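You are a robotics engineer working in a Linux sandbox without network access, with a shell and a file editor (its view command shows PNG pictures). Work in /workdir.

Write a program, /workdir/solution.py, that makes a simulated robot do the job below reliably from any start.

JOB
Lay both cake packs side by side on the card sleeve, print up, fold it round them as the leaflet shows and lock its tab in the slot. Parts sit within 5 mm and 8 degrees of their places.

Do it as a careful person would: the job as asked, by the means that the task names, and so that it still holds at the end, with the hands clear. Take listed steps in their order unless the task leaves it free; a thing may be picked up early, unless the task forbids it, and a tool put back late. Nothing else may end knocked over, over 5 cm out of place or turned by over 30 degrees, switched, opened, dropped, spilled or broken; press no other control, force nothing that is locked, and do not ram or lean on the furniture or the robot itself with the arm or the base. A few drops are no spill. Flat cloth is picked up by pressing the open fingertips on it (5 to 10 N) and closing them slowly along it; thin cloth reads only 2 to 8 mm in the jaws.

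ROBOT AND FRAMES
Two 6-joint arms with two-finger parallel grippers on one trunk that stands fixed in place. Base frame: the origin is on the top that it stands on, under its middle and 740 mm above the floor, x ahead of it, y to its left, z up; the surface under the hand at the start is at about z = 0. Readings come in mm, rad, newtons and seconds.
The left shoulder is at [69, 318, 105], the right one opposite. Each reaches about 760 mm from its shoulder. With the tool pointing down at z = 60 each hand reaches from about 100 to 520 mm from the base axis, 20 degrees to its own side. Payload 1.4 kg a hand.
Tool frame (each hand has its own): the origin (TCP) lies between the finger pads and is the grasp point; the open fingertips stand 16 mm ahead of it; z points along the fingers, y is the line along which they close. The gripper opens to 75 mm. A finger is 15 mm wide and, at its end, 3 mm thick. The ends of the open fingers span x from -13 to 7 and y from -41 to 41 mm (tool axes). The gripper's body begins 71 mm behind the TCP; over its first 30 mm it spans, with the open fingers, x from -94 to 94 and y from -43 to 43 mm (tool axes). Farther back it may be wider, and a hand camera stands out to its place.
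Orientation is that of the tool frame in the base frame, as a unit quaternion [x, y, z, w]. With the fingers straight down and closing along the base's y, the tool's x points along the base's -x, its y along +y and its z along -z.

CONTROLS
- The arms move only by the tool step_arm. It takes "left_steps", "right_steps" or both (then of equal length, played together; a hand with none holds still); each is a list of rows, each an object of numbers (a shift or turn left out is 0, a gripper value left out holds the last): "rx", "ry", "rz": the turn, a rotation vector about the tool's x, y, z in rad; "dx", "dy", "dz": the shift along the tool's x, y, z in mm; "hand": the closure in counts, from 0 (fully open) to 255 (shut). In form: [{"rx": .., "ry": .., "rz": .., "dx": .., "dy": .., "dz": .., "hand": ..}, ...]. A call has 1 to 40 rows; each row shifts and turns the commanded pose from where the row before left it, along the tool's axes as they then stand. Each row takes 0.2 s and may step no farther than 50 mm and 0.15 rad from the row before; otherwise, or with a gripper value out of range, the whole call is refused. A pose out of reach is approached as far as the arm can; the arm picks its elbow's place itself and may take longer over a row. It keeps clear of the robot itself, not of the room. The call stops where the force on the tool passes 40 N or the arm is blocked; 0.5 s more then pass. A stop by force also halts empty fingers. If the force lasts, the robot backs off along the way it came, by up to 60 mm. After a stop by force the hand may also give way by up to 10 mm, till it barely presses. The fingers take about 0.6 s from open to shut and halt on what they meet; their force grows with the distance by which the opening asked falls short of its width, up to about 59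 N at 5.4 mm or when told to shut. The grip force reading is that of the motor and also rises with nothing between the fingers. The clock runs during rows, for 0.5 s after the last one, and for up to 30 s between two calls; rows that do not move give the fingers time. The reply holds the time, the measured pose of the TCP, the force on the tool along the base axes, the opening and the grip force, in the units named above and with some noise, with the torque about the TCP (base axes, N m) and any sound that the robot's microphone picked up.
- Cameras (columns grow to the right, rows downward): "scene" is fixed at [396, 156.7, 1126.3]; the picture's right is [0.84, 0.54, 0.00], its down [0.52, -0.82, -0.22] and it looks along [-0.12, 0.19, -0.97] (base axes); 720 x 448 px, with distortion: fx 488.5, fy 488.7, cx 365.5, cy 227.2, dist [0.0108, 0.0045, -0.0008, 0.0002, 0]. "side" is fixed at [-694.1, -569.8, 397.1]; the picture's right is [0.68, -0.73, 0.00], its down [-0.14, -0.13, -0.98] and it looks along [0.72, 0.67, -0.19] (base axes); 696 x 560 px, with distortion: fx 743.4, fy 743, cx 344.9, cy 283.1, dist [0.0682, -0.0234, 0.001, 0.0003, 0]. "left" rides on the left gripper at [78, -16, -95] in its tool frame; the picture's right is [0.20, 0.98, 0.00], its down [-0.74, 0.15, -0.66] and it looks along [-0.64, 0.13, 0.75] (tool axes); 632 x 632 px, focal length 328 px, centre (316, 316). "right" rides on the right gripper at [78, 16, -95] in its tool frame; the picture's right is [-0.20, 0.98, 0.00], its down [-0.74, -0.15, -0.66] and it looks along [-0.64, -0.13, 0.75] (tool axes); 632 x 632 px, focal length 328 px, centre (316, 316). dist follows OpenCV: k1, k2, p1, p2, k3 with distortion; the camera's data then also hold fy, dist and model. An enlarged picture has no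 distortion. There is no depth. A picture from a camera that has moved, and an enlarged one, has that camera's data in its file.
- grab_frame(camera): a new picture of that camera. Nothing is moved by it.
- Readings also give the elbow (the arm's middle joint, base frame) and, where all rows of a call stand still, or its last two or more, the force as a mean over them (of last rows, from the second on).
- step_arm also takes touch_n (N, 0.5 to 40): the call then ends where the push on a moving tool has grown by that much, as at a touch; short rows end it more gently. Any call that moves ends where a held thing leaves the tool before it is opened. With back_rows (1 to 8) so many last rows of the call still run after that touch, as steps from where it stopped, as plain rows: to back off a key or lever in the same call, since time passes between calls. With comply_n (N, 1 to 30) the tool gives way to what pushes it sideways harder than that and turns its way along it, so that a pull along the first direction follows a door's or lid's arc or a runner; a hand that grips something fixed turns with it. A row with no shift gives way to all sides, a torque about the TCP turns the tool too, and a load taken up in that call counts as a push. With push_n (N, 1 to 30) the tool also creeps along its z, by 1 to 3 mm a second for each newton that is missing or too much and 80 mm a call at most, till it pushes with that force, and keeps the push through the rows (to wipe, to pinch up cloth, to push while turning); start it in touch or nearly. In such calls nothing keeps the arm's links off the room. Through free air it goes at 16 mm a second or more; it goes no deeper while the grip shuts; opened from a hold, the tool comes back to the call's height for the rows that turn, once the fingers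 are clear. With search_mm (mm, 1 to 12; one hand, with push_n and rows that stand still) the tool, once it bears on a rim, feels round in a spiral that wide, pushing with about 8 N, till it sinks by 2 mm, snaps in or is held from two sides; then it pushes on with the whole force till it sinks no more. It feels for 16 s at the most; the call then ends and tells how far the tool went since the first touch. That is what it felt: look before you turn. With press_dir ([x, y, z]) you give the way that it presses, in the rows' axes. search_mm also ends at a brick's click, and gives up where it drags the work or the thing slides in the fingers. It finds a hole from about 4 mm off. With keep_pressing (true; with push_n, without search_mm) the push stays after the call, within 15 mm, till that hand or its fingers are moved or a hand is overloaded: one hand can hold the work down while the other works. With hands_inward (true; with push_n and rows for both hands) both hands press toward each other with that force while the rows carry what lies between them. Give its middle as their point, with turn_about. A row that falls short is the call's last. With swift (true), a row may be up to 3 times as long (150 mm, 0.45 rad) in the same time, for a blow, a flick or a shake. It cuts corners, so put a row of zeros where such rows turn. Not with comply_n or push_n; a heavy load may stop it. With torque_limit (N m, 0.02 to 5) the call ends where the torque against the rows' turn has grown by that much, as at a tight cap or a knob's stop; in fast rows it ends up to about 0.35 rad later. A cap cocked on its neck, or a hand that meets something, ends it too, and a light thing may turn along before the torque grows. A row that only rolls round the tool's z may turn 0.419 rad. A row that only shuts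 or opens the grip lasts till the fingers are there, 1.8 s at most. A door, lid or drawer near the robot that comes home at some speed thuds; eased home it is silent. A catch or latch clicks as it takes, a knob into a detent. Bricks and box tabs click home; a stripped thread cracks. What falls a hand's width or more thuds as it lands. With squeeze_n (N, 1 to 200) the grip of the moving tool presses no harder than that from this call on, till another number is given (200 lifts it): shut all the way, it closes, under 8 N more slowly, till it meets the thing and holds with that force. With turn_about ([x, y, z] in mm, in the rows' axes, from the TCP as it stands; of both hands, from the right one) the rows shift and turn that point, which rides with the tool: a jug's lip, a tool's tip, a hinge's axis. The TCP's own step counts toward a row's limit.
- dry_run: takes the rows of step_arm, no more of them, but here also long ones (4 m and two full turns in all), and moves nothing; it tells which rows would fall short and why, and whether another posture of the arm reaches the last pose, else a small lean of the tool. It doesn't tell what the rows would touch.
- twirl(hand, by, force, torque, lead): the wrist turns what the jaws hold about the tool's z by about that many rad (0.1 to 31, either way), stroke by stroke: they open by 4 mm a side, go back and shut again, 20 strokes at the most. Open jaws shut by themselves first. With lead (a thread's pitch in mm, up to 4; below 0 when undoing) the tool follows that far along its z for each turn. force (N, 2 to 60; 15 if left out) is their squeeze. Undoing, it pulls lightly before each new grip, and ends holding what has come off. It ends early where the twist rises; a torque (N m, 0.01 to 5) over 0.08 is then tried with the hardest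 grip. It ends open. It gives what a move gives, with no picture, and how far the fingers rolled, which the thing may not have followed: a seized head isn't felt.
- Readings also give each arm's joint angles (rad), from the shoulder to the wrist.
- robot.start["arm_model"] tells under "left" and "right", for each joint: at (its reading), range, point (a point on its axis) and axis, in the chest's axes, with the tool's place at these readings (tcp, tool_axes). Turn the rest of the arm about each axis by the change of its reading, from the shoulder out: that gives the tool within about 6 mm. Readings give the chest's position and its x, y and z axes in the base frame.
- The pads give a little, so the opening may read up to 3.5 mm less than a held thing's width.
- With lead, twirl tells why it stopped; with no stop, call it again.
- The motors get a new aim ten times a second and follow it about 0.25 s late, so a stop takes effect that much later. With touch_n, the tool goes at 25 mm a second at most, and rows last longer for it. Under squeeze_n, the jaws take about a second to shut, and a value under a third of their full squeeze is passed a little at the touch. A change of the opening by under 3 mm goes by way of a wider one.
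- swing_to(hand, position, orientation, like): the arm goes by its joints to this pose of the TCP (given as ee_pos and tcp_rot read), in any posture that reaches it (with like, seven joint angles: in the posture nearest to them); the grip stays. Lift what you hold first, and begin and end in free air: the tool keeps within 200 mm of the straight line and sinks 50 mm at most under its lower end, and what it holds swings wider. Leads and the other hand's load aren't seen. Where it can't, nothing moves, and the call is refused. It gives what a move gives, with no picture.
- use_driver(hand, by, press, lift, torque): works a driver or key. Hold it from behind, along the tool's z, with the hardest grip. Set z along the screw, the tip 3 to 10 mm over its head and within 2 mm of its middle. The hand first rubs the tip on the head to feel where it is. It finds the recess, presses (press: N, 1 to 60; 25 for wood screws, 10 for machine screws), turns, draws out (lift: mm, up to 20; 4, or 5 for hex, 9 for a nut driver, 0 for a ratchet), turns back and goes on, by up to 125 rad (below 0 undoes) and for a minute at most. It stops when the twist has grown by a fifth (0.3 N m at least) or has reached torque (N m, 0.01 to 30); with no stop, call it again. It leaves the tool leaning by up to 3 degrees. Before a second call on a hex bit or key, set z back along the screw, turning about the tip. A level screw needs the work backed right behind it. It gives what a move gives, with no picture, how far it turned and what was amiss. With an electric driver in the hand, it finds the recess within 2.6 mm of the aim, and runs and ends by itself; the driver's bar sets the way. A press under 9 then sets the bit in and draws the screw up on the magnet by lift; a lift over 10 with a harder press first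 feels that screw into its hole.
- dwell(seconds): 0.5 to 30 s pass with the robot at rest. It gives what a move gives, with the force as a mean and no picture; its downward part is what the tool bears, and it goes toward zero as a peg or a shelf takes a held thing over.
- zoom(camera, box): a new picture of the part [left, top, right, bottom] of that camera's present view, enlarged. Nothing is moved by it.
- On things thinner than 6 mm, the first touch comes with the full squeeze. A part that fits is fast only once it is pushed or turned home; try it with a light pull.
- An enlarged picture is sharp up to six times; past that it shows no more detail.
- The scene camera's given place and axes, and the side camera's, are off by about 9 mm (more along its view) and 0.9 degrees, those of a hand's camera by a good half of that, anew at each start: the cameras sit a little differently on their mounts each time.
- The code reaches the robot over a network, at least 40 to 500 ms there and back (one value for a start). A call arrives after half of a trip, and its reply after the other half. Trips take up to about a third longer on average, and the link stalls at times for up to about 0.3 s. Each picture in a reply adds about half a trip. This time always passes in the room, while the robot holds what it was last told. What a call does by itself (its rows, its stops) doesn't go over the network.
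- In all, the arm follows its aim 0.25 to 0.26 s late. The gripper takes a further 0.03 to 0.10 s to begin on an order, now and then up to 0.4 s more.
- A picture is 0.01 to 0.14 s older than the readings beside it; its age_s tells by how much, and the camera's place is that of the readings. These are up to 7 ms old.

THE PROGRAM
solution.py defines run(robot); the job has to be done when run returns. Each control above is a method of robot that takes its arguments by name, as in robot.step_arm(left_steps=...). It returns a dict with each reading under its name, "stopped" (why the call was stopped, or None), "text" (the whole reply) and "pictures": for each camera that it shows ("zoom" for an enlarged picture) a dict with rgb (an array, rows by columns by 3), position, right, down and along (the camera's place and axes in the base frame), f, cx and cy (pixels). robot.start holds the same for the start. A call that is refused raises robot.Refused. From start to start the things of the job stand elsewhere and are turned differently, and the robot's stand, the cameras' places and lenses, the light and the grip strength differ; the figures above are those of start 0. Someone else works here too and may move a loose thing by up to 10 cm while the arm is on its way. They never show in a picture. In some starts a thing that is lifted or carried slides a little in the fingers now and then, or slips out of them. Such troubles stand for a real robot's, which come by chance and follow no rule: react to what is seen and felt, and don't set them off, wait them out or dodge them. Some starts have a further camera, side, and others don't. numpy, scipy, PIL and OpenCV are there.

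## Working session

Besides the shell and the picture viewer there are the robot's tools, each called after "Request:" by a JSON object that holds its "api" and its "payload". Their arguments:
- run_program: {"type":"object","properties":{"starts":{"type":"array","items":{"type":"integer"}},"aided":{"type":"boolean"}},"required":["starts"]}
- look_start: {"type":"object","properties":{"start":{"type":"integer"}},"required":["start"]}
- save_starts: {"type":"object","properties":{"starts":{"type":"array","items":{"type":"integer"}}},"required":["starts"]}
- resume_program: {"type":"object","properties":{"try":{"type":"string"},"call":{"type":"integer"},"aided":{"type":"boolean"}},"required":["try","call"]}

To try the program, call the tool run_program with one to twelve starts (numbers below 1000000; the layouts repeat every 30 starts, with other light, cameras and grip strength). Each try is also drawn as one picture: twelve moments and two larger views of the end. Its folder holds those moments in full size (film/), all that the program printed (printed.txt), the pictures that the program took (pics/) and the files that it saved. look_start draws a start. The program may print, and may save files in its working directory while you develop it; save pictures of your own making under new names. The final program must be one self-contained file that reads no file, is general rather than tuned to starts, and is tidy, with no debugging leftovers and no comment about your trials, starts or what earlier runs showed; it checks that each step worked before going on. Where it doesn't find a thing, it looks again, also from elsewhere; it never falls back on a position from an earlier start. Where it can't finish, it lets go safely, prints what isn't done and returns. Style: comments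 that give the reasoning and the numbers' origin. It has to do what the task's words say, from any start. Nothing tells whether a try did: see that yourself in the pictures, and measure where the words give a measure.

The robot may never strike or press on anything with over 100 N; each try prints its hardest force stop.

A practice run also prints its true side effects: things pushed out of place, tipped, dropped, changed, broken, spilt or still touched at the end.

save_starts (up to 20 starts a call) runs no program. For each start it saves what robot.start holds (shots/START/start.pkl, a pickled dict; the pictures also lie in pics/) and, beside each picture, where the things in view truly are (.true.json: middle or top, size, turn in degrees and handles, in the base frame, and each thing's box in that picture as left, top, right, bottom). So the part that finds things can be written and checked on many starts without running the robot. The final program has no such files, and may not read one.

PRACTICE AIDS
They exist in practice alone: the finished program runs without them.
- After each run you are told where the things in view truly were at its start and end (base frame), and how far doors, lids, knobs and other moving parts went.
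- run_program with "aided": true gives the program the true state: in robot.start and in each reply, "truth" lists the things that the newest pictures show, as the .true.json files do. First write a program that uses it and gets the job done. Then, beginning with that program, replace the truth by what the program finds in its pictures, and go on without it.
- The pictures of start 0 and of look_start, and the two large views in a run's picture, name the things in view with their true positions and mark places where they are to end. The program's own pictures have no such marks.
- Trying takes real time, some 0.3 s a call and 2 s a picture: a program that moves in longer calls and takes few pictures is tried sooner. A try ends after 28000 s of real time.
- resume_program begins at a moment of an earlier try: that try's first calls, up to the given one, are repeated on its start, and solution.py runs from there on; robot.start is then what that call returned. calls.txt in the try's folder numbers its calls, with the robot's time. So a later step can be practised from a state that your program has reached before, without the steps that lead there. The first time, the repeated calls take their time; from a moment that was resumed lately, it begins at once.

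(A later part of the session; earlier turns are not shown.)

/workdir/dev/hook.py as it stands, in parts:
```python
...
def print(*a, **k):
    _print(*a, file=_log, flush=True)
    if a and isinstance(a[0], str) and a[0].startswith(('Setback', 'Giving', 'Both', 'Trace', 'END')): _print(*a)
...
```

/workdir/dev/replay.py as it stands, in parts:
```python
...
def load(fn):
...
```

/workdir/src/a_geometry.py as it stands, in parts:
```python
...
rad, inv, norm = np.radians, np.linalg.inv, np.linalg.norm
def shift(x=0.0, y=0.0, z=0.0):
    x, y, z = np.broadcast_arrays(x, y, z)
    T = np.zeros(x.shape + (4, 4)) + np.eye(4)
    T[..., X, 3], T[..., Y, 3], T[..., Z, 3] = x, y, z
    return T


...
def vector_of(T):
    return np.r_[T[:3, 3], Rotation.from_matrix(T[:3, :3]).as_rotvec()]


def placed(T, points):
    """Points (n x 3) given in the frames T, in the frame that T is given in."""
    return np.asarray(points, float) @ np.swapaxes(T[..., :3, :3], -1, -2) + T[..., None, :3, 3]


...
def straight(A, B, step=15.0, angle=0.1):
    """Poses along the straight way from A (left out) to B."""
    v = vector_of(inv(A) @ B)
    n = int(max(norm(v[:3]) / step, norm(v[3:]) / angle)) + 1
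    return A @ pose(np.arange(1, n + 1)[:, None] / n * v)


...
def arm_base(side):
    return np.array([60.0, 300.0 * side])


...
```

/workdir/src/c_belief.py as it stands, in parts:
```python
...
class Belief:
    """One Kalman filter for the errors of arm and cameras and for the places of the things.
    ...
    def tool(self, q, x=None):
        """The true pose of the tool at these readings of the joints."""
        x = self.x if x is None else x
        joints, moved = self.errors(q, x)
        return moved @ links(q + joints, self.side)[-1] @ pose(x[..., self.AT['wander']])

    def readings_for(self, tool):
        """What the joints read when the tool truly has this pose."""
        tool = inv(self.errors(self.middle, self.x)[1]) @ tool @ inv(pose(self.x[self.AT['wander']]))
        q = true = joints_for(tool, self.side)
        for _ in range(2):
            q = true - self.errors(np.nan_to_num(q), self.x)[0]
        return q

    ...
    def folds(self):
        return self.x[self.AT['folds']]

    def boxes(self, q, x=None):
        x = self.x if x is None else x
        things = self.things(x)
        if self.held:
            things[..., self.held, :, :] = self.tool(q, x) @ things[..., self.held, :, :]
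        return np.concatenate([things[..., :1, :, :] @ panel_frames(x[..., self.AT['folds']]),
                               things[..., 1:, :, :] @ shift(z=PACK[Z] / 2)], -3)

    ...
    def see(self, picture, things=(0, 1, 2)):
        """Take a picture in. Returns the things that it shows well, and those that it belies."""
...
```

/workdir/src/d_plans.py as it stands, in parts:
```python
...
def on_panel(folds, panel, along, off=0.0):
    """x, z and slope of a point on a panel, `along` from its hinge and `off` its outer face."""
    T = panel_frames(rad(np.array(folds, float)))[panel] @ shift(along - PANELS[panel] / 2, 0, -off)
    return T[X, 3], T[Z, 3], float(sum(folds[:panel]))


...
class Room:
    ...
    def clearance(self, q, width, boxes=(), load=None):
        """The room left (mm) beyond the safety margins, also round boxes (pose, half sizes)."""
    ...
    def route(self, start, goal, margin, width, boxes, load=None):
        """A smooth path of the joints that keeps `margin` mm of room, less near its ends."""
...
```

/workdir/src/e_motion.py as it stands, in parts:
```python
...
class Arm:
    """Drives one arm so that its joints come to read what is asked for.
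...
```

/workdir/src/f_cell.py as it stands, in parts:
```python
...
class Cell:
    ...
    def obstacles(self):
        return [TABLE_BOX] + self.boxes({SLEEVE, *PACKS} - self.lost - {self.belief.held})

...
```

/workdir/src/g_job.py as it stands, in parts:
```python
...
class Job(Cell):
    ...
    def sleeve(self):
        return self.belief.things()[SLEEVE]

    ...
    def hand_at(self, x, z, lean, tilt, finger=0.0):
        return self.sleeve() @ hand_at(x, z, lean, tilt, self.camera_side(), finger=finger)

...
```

```bash
cd /workdir; cat src/g_job.py; cat dev/hook.py dev/build.sh dev/log.sh
```

```text
# ------------------------------------------------------------------------------------ the job

GAP = 7.0       # left between the packs at first, for the finger that sets the second one down
LOCKED_FOLDS, SPRUNG_FOLDS = rad([86.0, 94.0, 86.0]), rad([55.0, 55.0, 72.0])


class Job(Cell):
    """The steps of the job. Each looks at how things stand, so it can be begun again."""

    def sleeve(self):
        return self.belief.things()[SLEEVE]

    def camera_side(self):
        """The hand works from the side of the sleeve that its arm is on."""
        return np.sign(placed(inv(self.sleeve()), [[*self.room.base, 0]])[0, Y])

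    def hand_at(self, x, z, lean, tilt, finger=0.0):
        return self.sleeve() @ hand_at(x, z, lean, tilt, self.camera_side(), finger=finger)

    def on_sleeve(self, pack):
        """A pack's x and y in the sleeve's frame, and its angle from lying crosswise."""
        x, y, yaw = spot_of(inv(self.sleeve()) @ self.belief.things()[pack])
        return np.array([x, y, wrapped(yaw - np.pi / 2, np.pi)])

    def disturb(self, mm, degrees, things=(SLEEVE, *PACKS)):
        for thing in things:
            self.belief.loosen(thing, mm, degrees)

    # ---- sliding the sleeve

    def bring_sleeve(self):
        """Slide the flat sleeve to a place where the hand has room for the whole fold."""
        for strokes in range(24):
            sleeve, *packs = self.belief.spots()
            path, aside = self.slides.plan(sleeve, packs)
            here, there = self.room.folding_room(path[[0, -1]])[0]
            gap = max(sleeve_to_pack(sleeve, pack) for pack in packs)
            if gap > 22 and here > max(min(there - 5 - strokes, 24), 0):
                return
            if aside:
                self.carry(PACKS[aside[0][0]], inv(self.sleeve()) @ flat(aside[0][1]))
            else:
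                self.stroke(path)
        raise Setback('the sleeve does not get to a place with room for folding')

    def stroke(self, path):
        """Slide the sleeve some way along this path under the two open fingertips."""
        middles = spot_of(flat(path) @ shift(SLEEVE_MIDDLE))
        middles[:, 2] = np.unwrap(middles[:, 2])
        middles = np.r_[middles[:1], between(middles, [5, 5, 0.035])]
        for _ in range(25):
            middles[1:-1] = (middles[:-2] + middles[1:-1] + middles[2:]) / 3
        # The card slips by a tenth under the fingers, so it is looked at every 16 cm.
        spots = spot_of(flat(middles) @ shift(-SLEEVE_MIDDLE))
        gone = np.r_[0, np.cumsum(Slides.apart(spots[1:], spots[:-1]))]
        spots = spots[gone < 160]
        moves = inv(flat(spots[0])) @ flat(spots)
        tools = flat(spots)[:, None] @ PRESSES
        room = self.room.room_for(tools, OPEN, self.boxes(PACKS))
        room[0] = np.minimum(room[0], self.room.room_for(shift(z=40) @ tools[0], OPEN))
        room = np.minimum.accumulate(room)
        choice = np.argmax((np.minimum(room, 15) + 15 * (room > -3)).clip(0).sum(0)
                           * (1 - 0.015 * np.arange(len(PRESSES))))
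        press, moves = PRESSES[choice], moves[room[:, choice] > -3]
        if len(moves) < 2:
            raise Setback('the fingers cannot get at the sleeve')
        before = self.belief.spots()[SLEEVE]
        self.travel_to(shift(z=40) @ self.sleeve() @ press, OPEN)
        self.glance()
        if SLEEVE in self.doubted:
            raise Setback('the sleeve is not where it was')
        if Slides.apart(before, self.belief.spots()[SLEEVE]) > 12:
            return
        start = self.sleeve()
        tools = self.press(start @ press, 8) @ start @ moves @ press
        pressed = self.tool()
        # The card's friction on the table, about a third of the push, would tip the soft wrist.
        ways = np.gradient(placed(tools, FINGERTIPS), axis=0)
        drag = (ways / (norm(ways, axis=-1, keepdims=True) + 0.01)).mean(1)
        self.glide(tools, force=8 * (DOWN + 0.33 * drag))
        self.belief.put(SLEEVE, flat(spot_of(self.tool() @ inv(pressed) @ start)))
        slid = vector_of(moves[-1])
        self.debug(('stroke', spot_of(moves[-1]), spot_of(inv(start) @ self.sleeve())))
        self.belief.loosen(SLEEVE, 5 + 0.1 * norm(slid[:2]) + 20 * abs(slid[5]), 3 + 12 * abs(slid[5]))
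        self.rise(45)
        self.look([SLEEVE])

    # ---- laying the packs

    def choose_grip(self, pack, place):
        """A grip and opening that fit where the pack is and is to go, and the place for it."""
        tools, awkward = grips()
        T, raised = self.belief.things()[pack], shift(z=HOVER - GRIP_HEIGHT)
        places = place @ turn(Z, np.array([0, np.pi]))
        q = self.room.joints_for(T @ tools)
        there = self.room.joints_for((self.sleeve() @ places)[:, None] @ tools)
        room = np.minimum(self.room.clearance(q, OPEN), self.room.clearance(there, 60))
        for pose_of_pack in T, (self.sleeve() @ places)[:, None]:
            room = np.minimum(room, self.room.room_for(raised @ pose_of_pack @ tools, OPEN))
        merit = np.minimum(room, 30) - 20 * awkward - 2 * np.nan_to_num(norm(there - q, axis=-1))
        # A leaning grip tips the pack a little: good enough to park it, not to lay it in place.
        merit[(room < -4) | (place[Z, 3] > CARD / 2) & (awkward > 1)] = -np.inf
        widths = np.array([OPEN, 64, 56])
        beside = np.array([self.room.clearance(q, width, self.boxes(set(PACKS) - {pack}))
                           for width in widths])
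        merit = merit + (2 * np.minimum(beside, 0) + widths[:, None] / 4)[:, None]
        width, way, grip = np.unravel_index(merit.argmax(), merit.shape)
        if not np.isfinite(merit.max()):
            return None
        return tools[grip], widths[width], places[way]

    def pick_up(self, pack, place):
        """Grip a pack and lift it. Returns its place, turned the way that suits the grip."""
        for _ in range(4):
            choice, before = self.choose_grip(pack, place), self.belief.spots()[pack]
            if choice is None:
                return None
            grip, width, turned = choice
            self.travel_to(shift(z=HOVER - GRIP_HEIGHT) @ self.belief.things()[pack] @ grip, width)
            # The last look comes this late, because someone may have moved it meanwhile.
            if pack not in self.glance():
                self.rise(40)
                self.look([pack])
            if norm((self.belief.spots()[pack] - before) * [1, 1, 60]) < 8:
                break
        T = self.belief.things()[pack]
        self.go(shift(z=HOVER - GRIP_HEIGHT - 6) @ T @ grip)
        self.arm.settle(1.2 if width < OPEN else 3)
        self.go(T @ grip, 8)
        self.belief.loosen(pack, 2, 2)
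        if self.tool()[Z, 3] > (T @ grip)[Z, 3] + 9:
            raise Setback('the fingers came down on something')
        self.arm.settle(2.5)
        self.arm.grip(0, squeeze=15)
        if not self.holds_pack():
            self.belief.loosen(pack, 20, 10)
            raise Setback('the fingers did not get the pack')
        # The pads centre it and line it up; along them it stays as it lay.
        held = vector_of(inv(grip) @ inv(T) @ self.tool()) * [1, 0, 1, 0, 1, 0]
        self.belief.put(pack, inv(grip @ pose(held)), [5, 0.5, 3, 0.02, 0.07, 0.02])
        self.belief.held = pack
        self.rise(24, 8)
        return turned

    def holds_pack(self):
        # The pads give, so a pack reads up to 3.5 mm less than its width.
        return PACK[Y] - 4.5 < self.arm.width < PACK[Y] + 3

    def check_hold(self):
        if not self.holds_pack():
            self.lost.add(self.belief.held)
            self.belief.held = None
            raise Setback('the pack slipped out of the fingers')

    def release(self, height, width):
        pack, T = self.belief.held, self.tool() @ self.load()
        self.arm.grip(width)
        self.belief.held = None
        self.belief.put(pack, shift(z=height) @ flat(spot_of(T)), [2, 2, 0, 0, 0, 0.04])
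        self.rise(HOVER - GRIP_HEIGHT, 6)

    def carry(self, pack, place, aside=0.0):
        """Move a pack to this pose in the sleeve's frame, coming in from `aside` along its x."""
        turned = self.pick_up(pack, place)
        if turned is None:
            sleeve, *packs = self.belief.spots()
            spot = self.slides.parking(packs[pack - 1], packs[2 - pack], sleeve[None])
            if spot is None or place[Z, 3] < CARD / 2:
                raise Setback('a pack is out of reach')
            return self.carry(pack, inv(self.sleeve()) @ flat(spot))

        def over(height, x=0.0):
            return self.sleeve() @ shift(x, 0, height) @ turned @ inv(self.load())

        self.check_hold()
        self.travel_to(over(22, aside))
        self.check_hold()
        self.glance()
        self.go(over(22))
        self.arm.settle()
        self.go(over(5), 6)
        self.arm.settle(0.9)
        self.check_hold()
        self.go(over(-2), 3)
        self.release(place[Z, 3], PACK[Y] + (4 if aside else 12))
        self.belief.loosen(SLEEVE, 1, 0.5)
        if pack not in self.glance():
            self.look([pack])

    def lies_at(self, pack, x, play=2.5):
        return (np.abs(self.on_sleeve(pack) - [x, 0, 0]) < [play, 2.5, rad(4)]).all()

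    def lay_packs(self):
        """Lay the packs crosswise on the base panel, the one next to the hinges first."""
        places = PACK_PLACES + [GAP / 2, -GAP / 2]
        for _ in range(8):
            first, second = sorted(PACKS, key=lambda pack: norm(self.on_sleeve(pack)[:2] - [36, 0]))
            if self.lies_at(first, places[0] - 1.5, 4) and self.lies_at(second, places[1] + 1.5, 4):
                return
            if self.lies_at(first, places[0]):
                x = self.on_sleeve(first)[X] - PACK[Y] - GAP
                self.carry(second, shift(x, 0, CARD) @ turn(Z, np.pi / 2), aside=-15)
            else:
                self.carry(first, shift(places[0], 0, CARD) @ turn(Z, np.pi / 2))
        raise Setback('the packs do not come to lie in their places')

    def pack_places(self):
        return sorted((self.on_sleeve(pack)[X] for pack in PACKS), reverse=True)

    def snug_packs(self):
        """Draw the packs together and off the slot, which the tab needs free."""
        for _ in range(5):
            near, far = self.pack_places()
            if far > PACK_PLACES[1] - 1.7 and near < PACK_PLACES[0] + 4:
                return
            if near - far > PACK[Y] + 2.5:
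                # One fingertip bears on each pack, and closing the hand slides both inward.
                tool = self.hand_at((near + far) / 2, CARD + PACK[Z], 90, 10)
                self.travel_to(shift(z=16) @ tool, OPEN)
                self.press(tool, 5)
                self.arm.grip(OPEN - (near - far - PACK[Y]) - 3)
                self.rise(20, 6)
            else:
                # One fingertip holds the card by its lip, and the other shoves the packs.
                tool = self.hand_at(-56.5, CARD, 115, 25)
                self.travel_to(self.hand_at(-66, 40, 115, 25), 0)
                self.go(self.hand_at(-58, 14, 115, 25))
                sunk = self.press(tool, 5)
                width = np.clip(PACK_PLACES[1] - 25 + 56.5 - 9, 4, 12)
                self.glide([sunk @ self.hand_at(-56.5, CARD, 115, 25, -width / 2)], width, force=5 * DOWN)
                self.go(self.hand_at(-60, 12, 115, 25), width=0)
                self.go(self.hand_at(-75, 50, 115, 25))
            self.disturb(3, 1.5)
            self.look([SLEEVE, *PACKS])
        raise Setback('the packs do not come to lie together')

    # ---- folding

    def see_folds(self, guesses):
        """Measure the hinges, starting from the guess that fits a picture best."""
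        self.belief.bend(guesses[0], 8)
        tried = []
        for _ in range(3):
            self.travel(self.viewpoint(self.outline([SLEEVE, *PACKS]), tried), OPEN)
            tried.append(self.arm.goal)
            picture, merits = self.hand_picture(), []
            for guess in guesses:
                self.belief.bend(guess, 8)
                _, _, found, expected = self.belief.fit(picture, (SLEEVE, *PACKS))
                merits.append(2 * found.sum() - expected.sum())
            self.belief.bend(guesses[np.argmax(merits)], 8)
            if SLEEVE in self.belief.see(picture)[0]:
                return
        raise Setback('the folded card cannot be made out')

    def curled(self):
        return (self.belief.folds() > rad([25, 15, 55])).all()

    def crease(self):
        """Pinch the tab wall and bend the hinges so far that the card stays curled."""
        if self.curled():
            return
        folds = np.degrees(self.belief.folds())
        tilt = pinch_tilt(self.camera_side(), self.arm.side)
        lean = max(folds.sum(), PINCH_LEAN)

        def astride(along):
            # Opened by 26 mm, with the lower fingertip no nearer to the table than 3 mm.
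            x, z, _ = on_panel(folds, 3, along)
            return self.hand_at(x, max(z, 3 + 13 * np.cos(rad(lean))), lean, tilt)

        self.travel_to(shift(z=25) @ astride(62), 26)
        self.go(astride(60))
        self.arm.settle()
        self.go(astride(45), 6)
        self.arm.settle()
        self.go(astride(18), 8)
        self.disturb(4, 2)
        folds[2] += lean - folds.sum()
        self.go(self.hand_at(*on_panel(folds, 3, PINCH_DEPTH), tilt), 3, width=0, squeeze_n=200)
        self.arm.grip(0)
        # Card reads 1.1 to 1.4 mm in the jaws, and nothing reads 0.
        pinched = 0.5 < self.arm.width < 4
        for goal in CREASING:
            if not 0.5 < self.arm.width < 4:
                break
            self.glide([self.hand_at(*on_panel(row, 3, PINCH_DEPTH), tilt)
                        for row in between([folds, goal], [2.5, 3, 6])])
            folds = np.array(goal, float)
        self.belief.bend(rad(folds), 8)
        self.arm.grip(30 if pinched else 20)
        self.go(self.hand_at(*on_panel(folds, 3, 75), tilt), 8)
        self.see_folds([CURLED_FOLDS, FLAT_FOLDS, rad([3, 3, 66]), rad([25, 15, 66])])
        if not self.curled():
            raise Setback('the card does not stay curled')

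    def tips_at(self, top, outer):
        """The pose and opening with one fingertip at `top` and one at `outer` (x, z)."""
        across = np.subtract(top, outer)
        lean = 90 + np.degrees(np.arctan2(across[1], across[0]))
        return self.hand_at(*np.add(top, outer) / 2, lean, LOCK_TILT), norm(across)

    def move_tips(self, top, outer):
        tool, width = self.tips_at(top, outer)
        self.go(tool, 5, width if abs(width - self.arm.width) > 1 else None)

    def see_tab(self):
        """Where (x, z) the end of the tab is now."""
        self.disturb(2, 1)
        self.belief.bend(self.belief.folds().copy(), 4)
        if SLEEVE not in self.glance():
            raise Setback('the tab cannot be made out')
        return (panel_frames(self.belief.folds())[3] @ shift(PANELS[3] / 2 + TAB))[[X, Z], 3]

    def tuck_in(self):
        """Lower the tab into the slot by sight. Returns whether it clicked."""
        # The arm can't make small sideways moves, but the opening can: each mm of closing
        # brings the tab 1.2 mm inward. It sinks 1.5 mm for each mm that the hand does.
        aim, width, self.arm.clicked = SLOT, self.arm.width, False
        for _ in range(16):
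            x, z = self.see_tab()
            self.debug(('tab', x, z, aim))
            if self.arm.clicked:
                break
            if z < 7.5 and abs(aim - x) < 0.8:
                hover = self.belief.tool(self.arm.goal)
                self.glide(shift(z=np.array([-0.4, -0.7, -0.7]) * z) @ hover,
                           force=np.outer([0, 0.5, 1], 3 * DOWN))
                if self.arm.clicked:
                    break
                aim -= np.clip(self.see_tab()[0] - SLOT, -1.5, 1.5)
                self.debug(('missed', aim))
                self.go(shift(z=1.5) @ hover, 3)
            elif z < CARD + 0.7:
                self.rise(2.5)
            else:
                width = np.clip(width - np.clip((aim - x) / 1.2, -5, 5), 30, 62)
                self.rise(min(6 - z, 0) / 1.5, 4, width)
        return self.arm.clicked

    def lock(self):
        """Push the curled card over the packs and steer the tab into the slot."""
        self.snug_packs()
        self.crease()
        side, top = np.degrees(self.belief.folds()[:2])
        stages = [(side, top, np.interp(side, [40, 80], [50, 80]))]
        stages += [stage for stage in PUSHING_OVER if stage[0] > side + 5]
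        self.travel_to(self.hand_at(*on_panel((side, top, 0), 2, 68, 28)[:2], stages[0][2], 36), 0)
        self.disturb(2, 1)
        self.belief.bend(SPRUNG_FOLDS, 8)
        self.glide([self.hand_at(*on_panel((side, top, 0), 2, 68, 3)[:2], lean, LOCK_TILT)
                    for side, top, lean in between([stages[0]] + stages, [2.5, 3, 3])])
        # One fingertip holds the top down, but still 12 mm above the packs so that the tab
        # clears the lip. The other opens, comes down outside the tab wall and bends it square.
        top = np.array([-5.0, 58.0])
        self.go(self.hand_at(*top, 88, LOCK_TILT), 5)
        self.arm.settle(2)
        self.glide([self.hand_at(*top, 88, LOCK_TILT, width / 2) for width in (20, 40, 58)], 58)
        for outer in (-60, 47), (-55, 40), (-51, 37), (-48, 36):
            self.move_tips(top, outer)
        self.belief.bend(rad([82, 89, 86]), 5)
        clicked = self.tuck_in()
        self.go(self.hand_at(top[X], 52, 110, LOCK_TILT, 32), 6, width=64)
        self.go(self.hand_at(-28, 120, 110, LOCK_TILT, 32))
        self.see_folds([LOCKED_FOLDS, SPRUNG_FOLDS][::1 if clicked else -1])
        if np.abs(self.belief.folds() - LOCKED_FOLDS).max() > rad(12):
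            raise Setback('the tab did not lock')
        self.step_aside(self.outline(PACKS)[1:])

    def debug(self, tag):
        pass

    # ---- setbacks

    def let_go(self):
        """Set down what is held, and lift the hand clear."""
        if self.belief.held and self.holds_pack():
            self.rise(-(self.tool() @ self.load())[Z, 3], 5)
            self.release(0, PACK[Y] + 8)
        elif self.belief.held:
            self.lost.add(self.belief.held)
            self.belief.held = None
        self.arm.grip(min(self.arm.width + 8, OPEN))
        low = placed(self.tool(), [[0, 0, TIP]])[0, Z]
        if low < 70:
            self.rise(70 - low)

    def persist(self, step):
        """Do a step; after a setback let go, look at everything anew and try again."""
        for attempt in range(6):
            try:
                if attempt:
                    self.let_go()
                    self.look([SLEEVE, *PACKS])
                return step()
            except (Setback, self.robot.Refused) as setback:
                print('Setback:', setback)
        raise Setback('it kept going wrong')

    def prepare(self):
        self.survey()
        self.slides = Slides(self.room)


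def run(robot):
    steps = {'finding the things': Job.prepare, 'making room for the fold': Job.bring_sleeve,
             'laying the packs on the sleeve': Job.lay_packs, 'folding and locking': Job.lock}
    job, left = None, list(steps)
    try:
        job = Job(robot)
        for name, step in steps.items():
            job.persist(lambda: step(job))
            left.remove(name)
    except Setback as setback:
        print(f"Giving up, as {setback}. Not done: {', '.join(left)}.")
        if job:
            job.let_go()
    else:
        print('Both packs are in the sleeve, and its tab is locked.')


# ======================= dev hooks
import pickle, time as _time, traceback
np.set_printoptions(precision=1, suppress=True, linewidth=220)
TRUTH = {}
_print = print; _log = open('log.txt', 'w'); _T0 = _time.time()
def print(*a, **k):
    _print(*a, file=_log, flush=True)
    if a and isinstance(a[0], str) and a[0].startswith(('Setback', 'Giving', 'Both', 'Trace', 'END')): _print(*a)
LOG = []; FORCES = []; RESUME = None
class Spy:
    def __init__(s, robot):
        s._r = robot; s.start = robot.start; s.Refused = robot.Refused; s.n = 0; s.note(robot.start)
    def note(s, r):
        s.last = r
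        for t in r.get('truth') or []:
            if t['name'] != 'cake pack': TRUTH[t['name']] = t
        P = [t for t in r.get('truth') or [] if t['name'] == 'cake pack']
        if r.get('truth'): TRUTH['packs'] = P
        return r
    def __getattr__(s, k):
        def call(**kw):
            s.n += 1
            r = s.note(getattr(s._r, k)(**kw))
            if k == 'step_arm' and CELL:
                a = CELL[0].arm; FORCES.append((s.n, a.side, joints_for(pose_read(r, a.name), a.side), joints_for(a.aim, a.side), r[a.name + '_contact_force'], r[a.name + '_torque']))
            for l in r['text'].split('\n'):
                if l.startswith('heard'): print('   ', s.n, l)
            return r
        return call
def _sp(t): return np.r_[t['centre'][:2], rad(t['yaw'])]
def truth_line(B=None):
    if 'card sleeve' not in TRUTH: return ''
    S = flat(_sp(TRUTH['card sleeve'])); o = f"T{np.r_[S[:2,3], TRUTH['card sleeve']['yaw']].round().astype(int)}"
    if TRUTH['card sleeve']['tilt']: o += f" tilt{TRUTH['card sleeve']['tilt']}"
    o += ' f' + str([round(TRUTH.get('card sleeve ' + k, {}).get('now', -99)) for k in ('side wall', 'top panel', 'tab wall')])
    for t in TRUTH.get('packs', []):
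        e = spot_of(inv(S) @ flat(_sp(t))); o += f" P({e[0]:.1f},{e[1]:.1f},{t['centre'][2]:.0f}/{np.degrees(e[2])%180:.0f}" + (f" tilt{t['tilt']}" if t['tilt'] else '') + ')'
    return o
def belief_line(c):
    B = c.belief; th = B.things()
    if B.held: th[B.held] = c.tool() @ th[B.held]
    s = spot_of(th[0]); o = f"B{np.r_[s[:2], np.degrees(s[2])].round().astype(int)} f{np.degrees(B.folds()).round().astype(int)}"
    for T in th[1:]:
        e = spot_of(inv(th[0]) @ T); o += f" P({e[0]:.1f},{e[1]:.1f},{T[2,3]+20:.0f}/{np.degrees(e[2])%180:.0f})"
    return o
def overlay(B, p):
    im = p.rgb[..., ::-1].astype('B').copy(); im[p.blind, 2] = 120
    try:
        o = Outline(p, B.camera(p), B.boxes(p.joints), (0, 1, 2), p.blind); uv = B.predict(p, o, B.x); out, h = o.measure(p, uv, 3)
        for a, b, c in zip(uv, out, h): cv2.circle(im, tuple(np.int32(a + .5)), 1, (255, 0, 0) if c and not abs(b) < 2.4 else (0, 255, 0) if abs(b) < 2.4 else (0, 0, 255), -1)
    except Exception as e: print('overlay', e)
    return im
CELL = []
_see = Belief.see; _fit = Belief.fit; _depth = [0]
def fit(B, p, things):
    r = _fit(B, p, things); B._last = r[2], r[3]; return r
def see(B, p, things=(0, 1, 2)):
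    if _depth[0]: return _see(B, p, things)
    c = CELL[0]; t0 = _time.process_time(); before = B.tool(c.arm.q); rel0 = inv(before) @ B.things()[0]
    state = pickle.dumps(B.__dict__)
    _depth[0] = 1
    try: r = _see(B, p, things)
    finally: _depth[0] = 0
    n = c.robot.n; jump = (inv(B.things()[0]) @ B.tool(c.arm.q) - inv(rel0))[:3, 3]
    print(f"{n} see {'scene' if p.mount is None else 'hand'} {list(things)} ok{sorted(r[0])} no{sorted(r[1])} {B._last[0]}/{B._last[1]} {_time.process_time()-t0:.1f}s jump{jump} {belief_line(c)}\n        {truth_line()}")
    cv2.imwrite(f'ov{n:03d}.jpg', overlay(B, p))
    pickle.dump(dict(B=pickle.loads(state), things=things, p={k: (v.astype('B') if k == 'rgb' else v) for k, v in p.__dict__.items() if k in ('rgb', 'given', 'focal', 'centre', 'distortion', 'size', 'mount', 'joints')}, blind=np.packbits(p.blind), truth=dict(TRUTH)), open(f'see{n:03d}.pkl', 'wb'))
    return r
Belief.see = see; Belief.fit = fit
_learn = Arm.learn
def learn(a):
    LOG.append((a.goal.copy(), a.heading.copy(), joints_for(a.aim, a.side) - a.q, a.weight_torques(a.goal)))
    print(a.robot.n, 'travel miss %.1f' % a.miss(), 'lag', (joints_for(a.aim, a.side) - a.q) * 1e3, 'head', a.heading.astype(int), 'err', (a.goal - a.q) * 1e3)
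    _learn(a)
Arm.learn = learn
_mr = Cell.measure_room
def mr(c):
    CELL[:] = [c]; _mr(c)
    print('room leaflet', c.leaflet[:2], np.degrees(c.leaflet[2]).round(), 'edges', c.room.table.inside(c.room.base), 'offsets', np.degrees(c.belief.x[:6]), 'shift', c.belief.x[Belief.AT['shift']], 'true leaflet', spot_of(flat(_sp(TRUTH['twin pack leaflet'])) @ shift(0, -96))[:2] if 'twin pack leaflet' in TRUTH else '')
Cell.measure_room = mr

def tips_line(c):
    P = placed(inv(c.sleeve()) @ c.tool(), [[0, s * c.arm.width / 2, TIP] for s in (-1, 1)]); P = P[np.argsort(P[:, 0] + .3 * P[:, 2])]
    return f"B{P[0]} A{P[1]} w{c.arm.width} miss{c.arm.miss():.1f} F{c.robot.last.get(c.arm.name + '_contact_force')}"
def true_tab():
    try: return (panel_frames(rad([TRUTH['card sleeve ' + k]['now'] for k in ('side wall', 'top panel', 'tab wall')]))[3] @ shift(23.5))[[0, 2], 3]
    except KeyError: return ''
def debug(c, tag):
    if tag[0] == 'stroke': tag = f"stroke {tag[1] * [1, 1, 57.3]} read {tag[2] * [1, 1, 57.3]} true {spot_of(inv(BEFORE[0]) @ flat(_sp(TRUTH['card sleeve']))) * [1, 1, 57.3] if BEFORE else ''}"
    elif tag[0] in ('tab', 'missed'): tag = f'{tag[0]} {np.array(tag[1:])} true {true_tab()}'
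    print(c.robot.n, 'dbg', tag, tips_line(c), truth_line())
BEFORE = []
_press = Cell.press
def press(c, *a):
    r = _press(c, *a); BEFORE[:] = [flat(_sp(TRUTH['card sleeve']))] if 'card sleeve' in TRUTH else []; return r
Cell.press = press
Job.debug = debug
class Pk(pickle.Pickler):
    def persistent_id(s, o):
        if isinstance(o, Spy): return 'robot'
        if isinstance(o, type) and globals().get(o.__name__) is o and o.__name__ in 'Job Cell Arm Belief Room Table Slides Picture'.split(): return o.__name__
    def reducer_override(s, o):
        if isinstance(o, (Job, Arm, Belief, Room, Table, Slides, Picture)):
            d = dict(o.__dict__)
            if isinstance(o, Job): d['scenes'] = d['scenes'][:2]
            return copyreg._reconstructor, (type(o), object, None), d
        return NotImplemented
import copyreg, gzip
def checkpoint(c, name):
    with gzip.open(f'ck{c.robot.n:03d}_{name}.pkl', 'wb', compresslevel=1) as f: Pk(f).dump(c)
def restore(fn, robot):
    u = pickle.Unpickler(gzip.open(fn)); u.persistent_load = lambda k: robot if k == 'robot' else globals()[k]
    return u.load()
def traced(cls, name, show=lambda c, a, r: ''):
    f = getattr(cls, name)
    def g(c, *a, **k):
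        if name in ('bring_sleeve', 'lay_packs', 'lock', 'crease', 'tuck_in'): checkpoint(c, name)
        print(f"{c.robot.n} > {name} [{_time.time()-_T0:.0f}s]"); r = f(c, *a, **k); print(c.robot.n, '<', name, show(c, a, r)); return r
    setattr(cls, name, g)
for _n in 'bring_sleeve stroke pick_up release lay_packs snug_packs crease lock tuck_in let_go find see_folds'.split():
    if _n != 'find': traced(Job, _n, lambda c, a, r: tips_line(c) + ' ' + truth_line())
traced(Cell, 'press', lambda c, a, r: f'sunk {r[2,3]:.1f} ' + tips_line(c))
_settle = Arm.settle
def settle(a, within=1.2):
    m = a.miss(); n = a.robot.n; _settle(a, within); print(a.robot.n, f'settle {m:.1f} -> {a.miss():.1f} in {a.robot.n-n}')
Arm.settle = settle
_plan = Slides.plan
def plan(S, sleeve, packs):
    path, aside = _plan(S, sleeve, packs); f, cam = S.room.folding_room(path[[0, -1]])
    print('plan', path[0, :2], np.degrees(path[0, 2]).round(), '->', path[-1, :2], np.degrees(path[-1, 2]).round(), 'room', f, 'cam', cam[1], 'len %.0f' % S.apart(path[1:], path[:-1]).sum(), 'aside', aside)
    return path, aside
Slides.plan = plan
_run = run
def run(robot):
    robot = Spy(robot)
    try:
        if RESUME:
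            job = restore(RESUME[0], robot); robot.n = int(RESUME[0].split('/ck')[1][:3]); CELL[:] = [job]
            RESUME[1](job)
        else: _run(robot)
    except Exception: print(traceback.format_exc())
    print('END', robot.n, 'calls', f'{_time.time()-_T0:.0f}s', truth_line(), '|', belief_line(CELL[0]))
    pickle.dump((LOG, FORCES), open('lag.pkl', 'wb'))
#!/bin/bash
# usage: build.sh [dev files...]
cd /workdir; cat src/[a-z]_*.py "$@" > solution.py; python3 -m py_compile solution.py && wc -l solution.py
#!/bin/bash
# usage: log.sh START [grep -v pattern] [cols]
d=$(ls -d /workdir/runs/*_start$1 | tail -1); echo $d; grep -Ev "${2:-travel miss}" $d/log.txt | cut -c1-${3:-210}
```

```bash
cd /workdir; dev/log.sh 0 'travel miss|settle' 230 | sed -n '/> lock/,$p' | head -80; ls runs/037_start0 runs/037_start0/film | head -120
```

```text
128 > lock [287s]
128 > snug_packs [287s]
129 > press [290s]
131 < press sunk 0.8 B[-30.1  -0.1  42.9] A[44.9 -0.5 42.8] w75.0 miss1.1 F[0.2, 0.8, 5.6]
135 see hand [0, 1, 2] ok[0, 1, 2] no[] [104  69  61]/[113  69  61] 0.7s jump[ 0.1 -0.1 -0.9] B[339 403 104] f[ 0  0 19] P(34.9,2.2,22/91) P(-18.4,2.0,22/90)
        T[345 402 104] f[0, 0, 20] P(34.9,3.7,22/91) P(-18.9,2.7,22/90)
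135 < snug_packs B[-2.  16.1 65.6] A[71.8 29.  69. ] w75.0 miss2.5 FNone T[345 402 104] f[0, 0, 20] P(34.9,3.7,22/91) P(-18.9,2.7,22/90)
135 > crease [300s]
159 > see_folds [363s]
161 see hand [0, 1, 2] ok[0, 1, 2] no[] [99 47 45]/[107  62  45] 1.1s jump[1.9 3.1 1.8] B[343 404 107] f[39 24 65] P(26.2,3.1,22/89) P(-15.7,3.7,22/90)
        T[351 401 107] f[38, 24, 66] P(34.4,3.1,22/90) P(-15.9,2.8,22/90)
161 < see_folds B[38.4 46.3 66.3] A[ 70.3 -10.7 103.1] w75.0 miss3.9 FNone T[351 401 107] f[38, 24, 66] P(34.4,3.1,22/90) P(-15.9,2.8,22/90)
161 < crease B[38.4 46.3 66.3] A[ 70.3 -10.7 103.1] w75.0 miss3.9 FNone T[351 401 107] f[38, 24, 66] P(34.4,3.1,22/90) P(-15.9,2.8,22/90)
169 > tuck_in [391s]
170 see hand [0, 1, 2] ok[1, 2] no[0] [ 0 31 26]/[ 0 31 27] 1.2s jump[-0.8  1.2  1.2] B[344 404 107] f[82 89 86] P(30.9,2.1,22/90) P(-18.8,2.6,22/90)
        T[351 401 107] f[21, 17, 68] P(34.4,3.1,22/90) P(-15.9,2.8,22/90)
Setback: the tab cannot be made out
170 > let_go [394s]
172 < let_go B[-53.3   0.8  56.5] A[-3.   0.9 82.3] w56.5 miss1.8 F[0.5, 0.0, -0.7] T[351 401 107] f[21, 17, 68] P(34.4,3.1,22/90) P(-15.9,2.8,22/90)
174 see hand [0, 1, 2] ok[1, 2] no[0] [ 0 33 23]/[ 0 33 24] 1.1s jump[-0.9  0.3  0.1] B[344 405 107] f[82 89 86] P(31.6,1.8,22/90) P(-18.5,2.3,22/90)
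        T[351 401 107] f[21, 17, 68] P(34.4,3.1,22/90) P(-15.9,2.8,22/90)
176 see hand [0, 1, 2] ok[1] no[0] [ 0 52  5]/[ 0 53  8] 0.8s jump[ 0.8 -0.2  0.2] B[344 405 107] f[82 89 86] P(31.3,2.2,22/90) P(-18.8,2.5,22/90)
        T[351 401 107] f[21, 17, 68] P(34.4,3.1,22/90) P(-15.9,2.8,22/90)
Setback: the sleeve is not to be found
192 > let_go [462s]
193 < let_go B[58.6 49.8 86.2] A[130.1  29.1  85.2] w74.5 miss2.8 F[0.1, -0.4, 0.6] T[351 401 107] f[21, 17, 68] P(34.4,3.1,22/90) P(-15.9,2.8,22/90)
Setback: the hand did not get there
203 > let_go [495s]
204 < let_go B[ 59.2 125.  411.8] A[ 88.9 164.6 356.1] w74.5 miss323.2 F[0.1, 0.3, -0.5] T[369 371 109] f[22, 23, 70] P(34.8,2.8,22/90) P(-15.8,3.3,22/90)
Setback: the hand did not get there
205 > let_go [497s]
206 < let_go B[ 74.4 126.4 435.2] A[106.2 174.7 388.2] w74.5 miss358.5 F[-0.5, -0.4, -0.3] T[369 371 109] f[22, 23, 70] P(34.8,2.8,22/90) P(-15.8,3.3,22/90)
Setback: the hand did not get there
207 > let_go [499s]
208 < let_go B[ 74.5 126.4 435.2] A[106.2 174.7 388.2] w74.5 miss358.5 F[-0.8, -0.6, -1.0] T[369 371 109] f[22, 23, 70] P(34.8,2.8,22/90) P(-15.8,3.3,22/90)
Setback: the hand did not get there
Giving up, as it kept going wrong. Not done: folding and locking.
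209 > let_go [501s]
210 < let_go B[ 74.5 126.4 435.2] A[106.2 174.7 388.2] w74.5 miss358.5 F[0.0, -0.9, 0.3] T[369 371 109] f[22, 23, 70] P(34.8,2.8,22/90) P(-15.8,3.3,22/90)
END 210 calls 501s T[369 371 109] f[22, 23, 70] P(34.8,2.8,22/90) P(-15.8,3.3,22/90) | B[344 405 107] f[82 89 86] P(31.3,2.2,22/90) P(-18.8,2.5,22/90)
runs/037_start0:
calls.txt
ck010_bring_sleeve.pkl
ck074_lay_packs.pkl
ck109_lay_packs.pkl
ck128_lock.pkl
ck135_crease.pkl
ck169_tuck_in.pkl
film
film.png
lag.pkl
log.txt
ov002.jpg
ov004.jpg
ov006.jpg
ov008.jpg
ov010.jpg
ov012.jpg
ov018.jpg
ov030.jpg
ov032.jpg
ov038.jpg
ov040.jpg
ov047.jpg
ov049.jpg
ov055.jpg
ov057.jpg
ov066.jpg
ov068.jpg
ov074.jpg
ov076.jpg
ov078.jpg
ov086.jpg
ov096.jpg
ov098.jpg
ov107.jpg
ov109.jpg
ov111.jpg
ov118.jpg
ov128.jpg
ov135.jpg
ov161.jpg
ov170.jpg
ov174.jpg
ov176.jpg
pics
printed.txt
see002.pkl
see004.pkl
see006.pkl
see008.pkl
see010.pkl
see012.pkl
see018.pkl
see030.pkl
see032.pkl
see038.pkl
see040.pkl
see047.pkl
see049.pkl
see055.pkl
see057.pkl
see066.pkl
see068.pkl
see074.pkl
see076.pkl
see078.pkl
see086.pkl
see096.pkl
see098.pkl
see107.pkl
see109.pkl
see111.pkl
see118.pkl
see128.pkl
see135.pkl
see161.pkl
see170.pkl
see174.pkl
see176.pkl
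solution.py

runs/037_start0/film:
00_0s.png
01_25s.png
02_60s.png
03_82s.png
04_117s.png
05_146s.png
06_191s.png
07_227s.png
08_285s.png
09_335s.png
10_382s.png
11_452s.png
```

```bash
cd /workdir; sed -n '158,172p' runs/037_start0/calls.txt | cut -c1-400; grep -E '^16[0-9]' runs/037_start0/log.txt | cut -c1-250; cat dev/replay.py | head -60; ls runs/037_start0/pics | tail -40
```

```text
158 302.2 s step_arm
159 304.2 s step_arm
160 308.1 s step_arm
161 308.2 s grab_frame
162 317.3 s step_arm
163 323.0 s step_arm
164 324.1 s step_arm
165 325.4 s step_arm
166 327.2 s step_arm
167 328.8 s step_arm
168 330.0 s step_arm
169 331.1 s step_arm
170 331.9 s grab_frame
171 334.5 s step_arm
172 335.6 s step_arm
160 travel miss 3.9 lag [  5.6   1.5 -10.6  18.2   4.8  -0.7] head [-1  1 -1  1 -1 -1] err [  6.2  -3.1 -10.7  14.6   8.6   4.1]
161 see hand [0, 1, 2] ok[0, 1, 2] no[] [99 47 45]/[107  62  45] 1.1s jump[1.9 3.1 1.8] B[343 404 107] f[39 24 65] P(26.2,3.1,22/89) P(-15.7,3.7,22/90)
161 < see_folds B[38.4 46.3 66.3] A[ 70.3 -10.7 103.1] w75.0 miss3.9 FNone T[351 401 107] f[38, 24, 66] P(34.4,3.1,22/90) P(-15.9,2.8,22/90)
161 < crease B[38.4 46.3 66.3] A[ 70.3 -10.7 103.1] w75.0 miss3.9 FNone T[351 401 107] f[38, 24, 66] P(34.4,3.1,22/90) P(-15.9,2.8,22/90)
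162 travel miss 2.8 lag [-4.9 -3.4 -4.6 11.5  9.9 -1.3] head [-1  1 -1  1  1  1] err [-4.7 -3.1 -2.9  7.7  4.6 -4.7]
164 settle 1.1 -> 1.1 in 0
169 > tuck_in [391s]
import pickle,glob,sys,time,os
for f in sorted(glob.glob('/workdir/src/[a-z]_*.py')): exec(open(f).read())
np.set_printoptions(precision=2,suppress=True,linewidth=200)
def load(fn):
    d=pickle.load(open(fn,'rb'));B=Belief.__new__(Belief);B.__dict__.update(d['B'])
    p=Picture.__new__(Picture);p.__dict__.update(d['p']);p.rgb=p.rgb.astype(np.float32)
    p.blind=np.unpackbits(d['blind'])[:p.rgb.shape[0]*p.rgb.shape[1]].reshape(p.rgb.shape[:2])>0
    C=B.camera(p)
    cells=grid(range(-200,300,12),range(-300,300,12)) if p.mount is None else C[:2,3]+grid(range(-400,400,12),range(-400,400,12))
    p.sort_colours(C,on_table(cells))
    return B,p,d
136_left.json
136_left.png
144_left.json
144_left.png
154_left.json
154_left.png
162_left.json
162_left.png
191_left.json
191_left.png
201_left.json
201_left.png
206_left.json
206_left.png
208_left.json
208_left.png
211_scene.json
211_scene.png
213_left.json
213_left.png
215_scene.json
215_scene.png
217_left.json
217_left.png
219_scene.json
219_scene.png
221_left.json
221_left.png
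223_scene.json
223_scene.png
225_left.json
225_left.png
228_scene.json
228_scene.png
230_left.json
230_left.png
233_scene.json
233_scene.png
235_left.json
235_left.png
```

View /workdir/runs/037_start0/ov161.jpg

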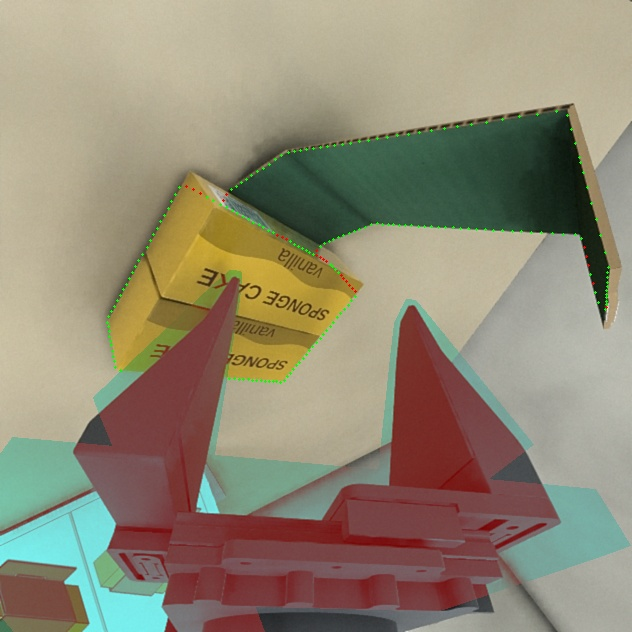

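```bash
cd /workdir; cat > dev/ck.py <<'E'
exec(open('/workdir/dev/replay.py').read())
import gzip
def restore(fn):
    u = pickle.Unpickler(gzip.open(fn)); u.persistent_load = lambda k: None if k == 'robot' else globals()[k]
    return u.load()
E
cat > dev/t_route.py <<'E'
exec(open('/workdir/dev/ck.py').read())
job=restore('runs/037_start0/ck135_crease.pkl')
B,p,d=load('runs/037_start0/see161.pkl'); B.see(p); job.belief=B
job.arm.q=job.arm.goal=p.joints
side,top=np.degrees(B.folds()[:2])
T=job.hand_at(*on_panel((side, top, 0), 2, 68, 28)[:2], np.interp(side,[40,80],[50,80]), 36)
q=B.readings_for(T)
path=job.room.route(p.joints,q,14,75,job.obstacles())
S=inv(job.sleeve())
for qq in path:
    print(placed(S@B.tool(qq),[[0,0,16]])[0].round(), qq.round(2), job.room.clearance(qq,75,job.obstacles()).round(1), job.room.clearance(qq,0,job.boxes([0])).round(1), job.room.clearance(qq,75).round(1))
E
python3 dev/t_route.py
```

```text
[54. 17. 85.] [-0.23 -0.27  2.28  0.67  1.87 -1.05] 16.2 52.4 118.9
[53. 14. 87.] [-0.25 -0.27  2.25  0.68  1.83 -1.05] 18.8 54.4 123.4
[51.  8. 91.] [-0.29 -0.25  2.21  0.7   1.76 -1.06] 23.5 51.7 130.4
[49.  1. 97.] [-0.33 -0.23  2.16  0.73  1.67 -1.06] 30.7 45.1 139.3
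[ 47.  -7. 105.] [-0.39 -0.21  2.09  0.76  1.56 -1.07] 29.2 38.6 149.1
[ 47. -14. 116.] [-0.46 -0.19  2.02  0.8   1.43 -1.08] 25.8 33.8 158.8
[ 48. -20. 128.] [-0.53 -0.16  1.95  0.85  1.3  -1.09] 23.7 31.7 167.5
[ 51. -25. 142.] [-0.61 -0.13  1.88  0.9   1.18 -1.1 ] 23.3 32.7 174.5
[ 55. -27. 156.] [-0.69 -0.1   1.82  0.96  1.05 -1.1 ] 21.8 36.3 179.4
[ 62. -28. 169.] [-0.76 -0.07  1.76  1.01  0.94 -1.1 ] 22.6 40.5 182.0
[ 70. -28. 179.] [-0.84 -0.04  1.71  1.06  0.84 -1.09] 24.1 38.8 174.6
[ 80. -26. 186.] [-0.91 -0.01  1.68  1.1   0.76 -1.08] 22.2 36.4 157.7
[ 90. -24. 187.] [-0.97  0.03  1.65  1.14  0.69 -1.05] 19.3 31.8 144.4
[102. -21. 184.] [-1.02  0.07  1.63  1.16  0.65 -1.02] 17.2 24.2 135.3
[112. -19. 176.] [-1.06  0.12  1.63  1.17  0.63 -0.98] 17.9 12.6 130.6
[123. -16. 164.] [-1.1   0.16  1.63  1.17  0.62 -0.93] 16.3 1.0 130.1
[131. -13. 148.] [-1.13  0.21  1.64  1.16  0.62 -0.88] 12.2 -3.7 133.4
[138. -10. 131.] [-1.14  0.26  1.65  1.15  0.63 -0.83] -2.6 -8.7 139.3
[144.  -7. 114.] [-1.16  0.3   1.66  1.13  0.65 -0.78] -7.3 -9.2 146.8
[147.  -4.  99.] [-1.17  0.33  1.67  1.11  0.67 -0.73] -11.1 0.1 154.4
[149.  -2.  87.] [-1.17  0.36  1.68  1.09  0.69 -0.7 ] -12.2 3.7 160.9
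[150.  -1.  79.] [-1.17  0.38  1.69  1.08  0.7  -0.67] -15.1 7.5 162.3
[150.   0.  76.] [-1.18  0.38  1.69  1.08  0.7  -0.67] -16.2 8.9 162.0
```

```bash
cd /workdir; cat > dev/x_reach.py <<'E'


def run(robot):
    np.set_printoptions(precision=1, suppress=True)
    B = Belief(1, np.array([0, 0.5, 1.7, 0.8, np.pi / 2, 0]))
    arm = Arm(robot, 1, B.weight_torques)
    def to(T, tag):
        rows = []
        for P in straight(arm.aim, T, 40, 0.12):
            rows.append(dict(zip(('dx', 'dy', 'dz', 'rx', 'ry', 'rz'), vector_of(inv(arm.aim) @ P).tolist()))); arm.aim = P
        r = robot.step_arm(left_steps=rows)
        print(tag, 'aim', arm.aim[:3, 3], 'read', r['left_ee_pos'], r['stopped'], [l for l in r['text'].split('\n') if not l.startswith(('left_', 'right_', 'chest', 'time'))])
    T0 = arm.aim.copy()
    to(shift(z=150) @ T0, 'up')
    T1 = arm.aim.copy()
    to(shift(y=300) @ T1, 'out')
    to(shift(y=250) @ T1, 'back 50')
    to(shift(y=200) @ T1, 'back 100')
    to(T1, 'home')
    T2 = arm.aim.copy()
    d = np.r_[arm_base(1), 0] - T2[:3, 3] * [1, 1, 0]
    to(shift(*(d * 0.5)) @ shift(z=-150) @ T2, 'near')
    to(shift(*(d * 0.85)) @ shift(z=-150) @ T2, 'in')
    to(shift(*(d * 0.75)) @ shift(z=-150) @ T2, 'back')
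    to(shift(*(d * 0.5)) @ shift(z=-150) @ T2, 'near')
E
dev/build.sh dev/x_reach.py
```

```text
1884 solution.py
```

Request:
{"api": "run_program", "payload": {"starts": [0], "aided": true}}

```text
start 0: the program ran to its end; ended at 11 s after 9 calls; force stops 0; side effects: none; picture: runs/038_start0/film.png
truly, at the start (base frame, mm): card sleeve middle [189.0, 221.0, 1.0], turned 62.0 degrees; cake pack middle [286.0, 492.0, 20.0], turned 146.0 degrees; cake pack middle [434.0, 553.0, 20.0], turned -165.0 degrees; card sleeve tab wall middle [297.0, 425.0, 8.0], turned to 20.0 degrees (shut 90.0, open 0.0); card sleeve top panel middle [263.0, 360.0, 1.0], turned to -0.0 degrees (shut 90.0, open 0.0); twin pack leaflet middle [430.0, 24.0, 133.0], turned -122.0 degrees; card sleeve side wall middle [228.0, 294.0, 1.0], turned to -0.0 degrees (shut 90.0, open 0.0)
truly, at the end (base frame, mm): card sleeve middle [189.0, 221.0, 1.0], turned 62.0 degrees; cake pack middle [286.0, 492.0, 20.0], turned 146.0 degrees; cake pack middle [434.0, 553.0, 20.0], turned -165.0 degrees; card sleeve side wall middle [228.0, 294.0, 1.0], turned to -0.0 degrees (shut 90.0, open 0.0); card sleeve top panel middle [263.0, 360.0, 1.0], turned to -0.0 degrees (shut 90.0, open 0.0); card sleeve tab wall middle [297.0, 425.0, 8.0], turned to 20.0 degrees (shut 90.0, open 0.0); twin pack leaflet middle [430.0, 24.0, 133.0], turned -122.0 degrees
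truly, parts that move: card sleeve tab wall turns from 90 (shut) to 0 (open) degrees: 20 at the start, 20 to 20 on the way, 20 at the end; card sleeve top panel turns from 90 (shut) to 0 (open) degrees: -0 at the start, -0 to -0 on the way, -0 at the end; card sleeve side wall turns from 90 (shut) to 0 (open) degrees: -0 at the start, -0 to -0 on the way, -0 at the end
up aim [187.8 629.4 266.5] read [186.9, 628.6, 164.7] None ['left hand out of reach, approached as far as the arm can: row 2 (row 2: joint 4 at its end (1 is at the shoulder); short by 28.0 mm and 0.0 rad)', "left joints allow a turn about the tool's z of: [0.873, -0.175]"]
out aim [187.8 929.4 266.5] read [186.8, 637.1, 162.6] None ['left hand out of reach, approached as far as the arm can: row 1 (row 1: joint 4 at its end (1 is at the shoulder); short by 28.0 mm and 0.0 rad)', "left joints allow a turn about the tool's z of: [0.873, 0.0]"]
back 50 aim [187.8 879.4 266.5] read [186.8, 588.8, 163.8] None ["left joints allow a turn about the tool's z of: [0.873, -3.316]"]
back 100 aim [187.8 829.4 266.5] read [188.1, 538.3, 164.2] None ["left joints allow a turn about the tool's z of: [1.047, -3.142]"]
home aim [187.8 629.4 266.5] read [192.3, 336.7, 161.4] None ["left joints allow a turn about the tool's z of: [0.524, -1.047]"]
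near aim [123.9 464.7 116.5] read [129.2, 174.6, 17.6] None ["left joints allow a turn about the tool's z of: [0.873, -0.175]"]
in aim [ 79.2 349.4 116.5] read [119.7, 147.7, 29.8] None ["left joints allow a turn about the tool's z of: [0.349, 0.0]"]
back aim [ 91.9 382.3 116.5] read [121.3, 152.3, 27.6] None ["left joints allow a turn about the tool's z of: [1.222, -0.698]"]
near aim [123.9 464.7 116.5] read [126.2, 167.8, 16.9] None ["left joints allow a turn about the tool's z of: [0.873, -0.175]"]
```

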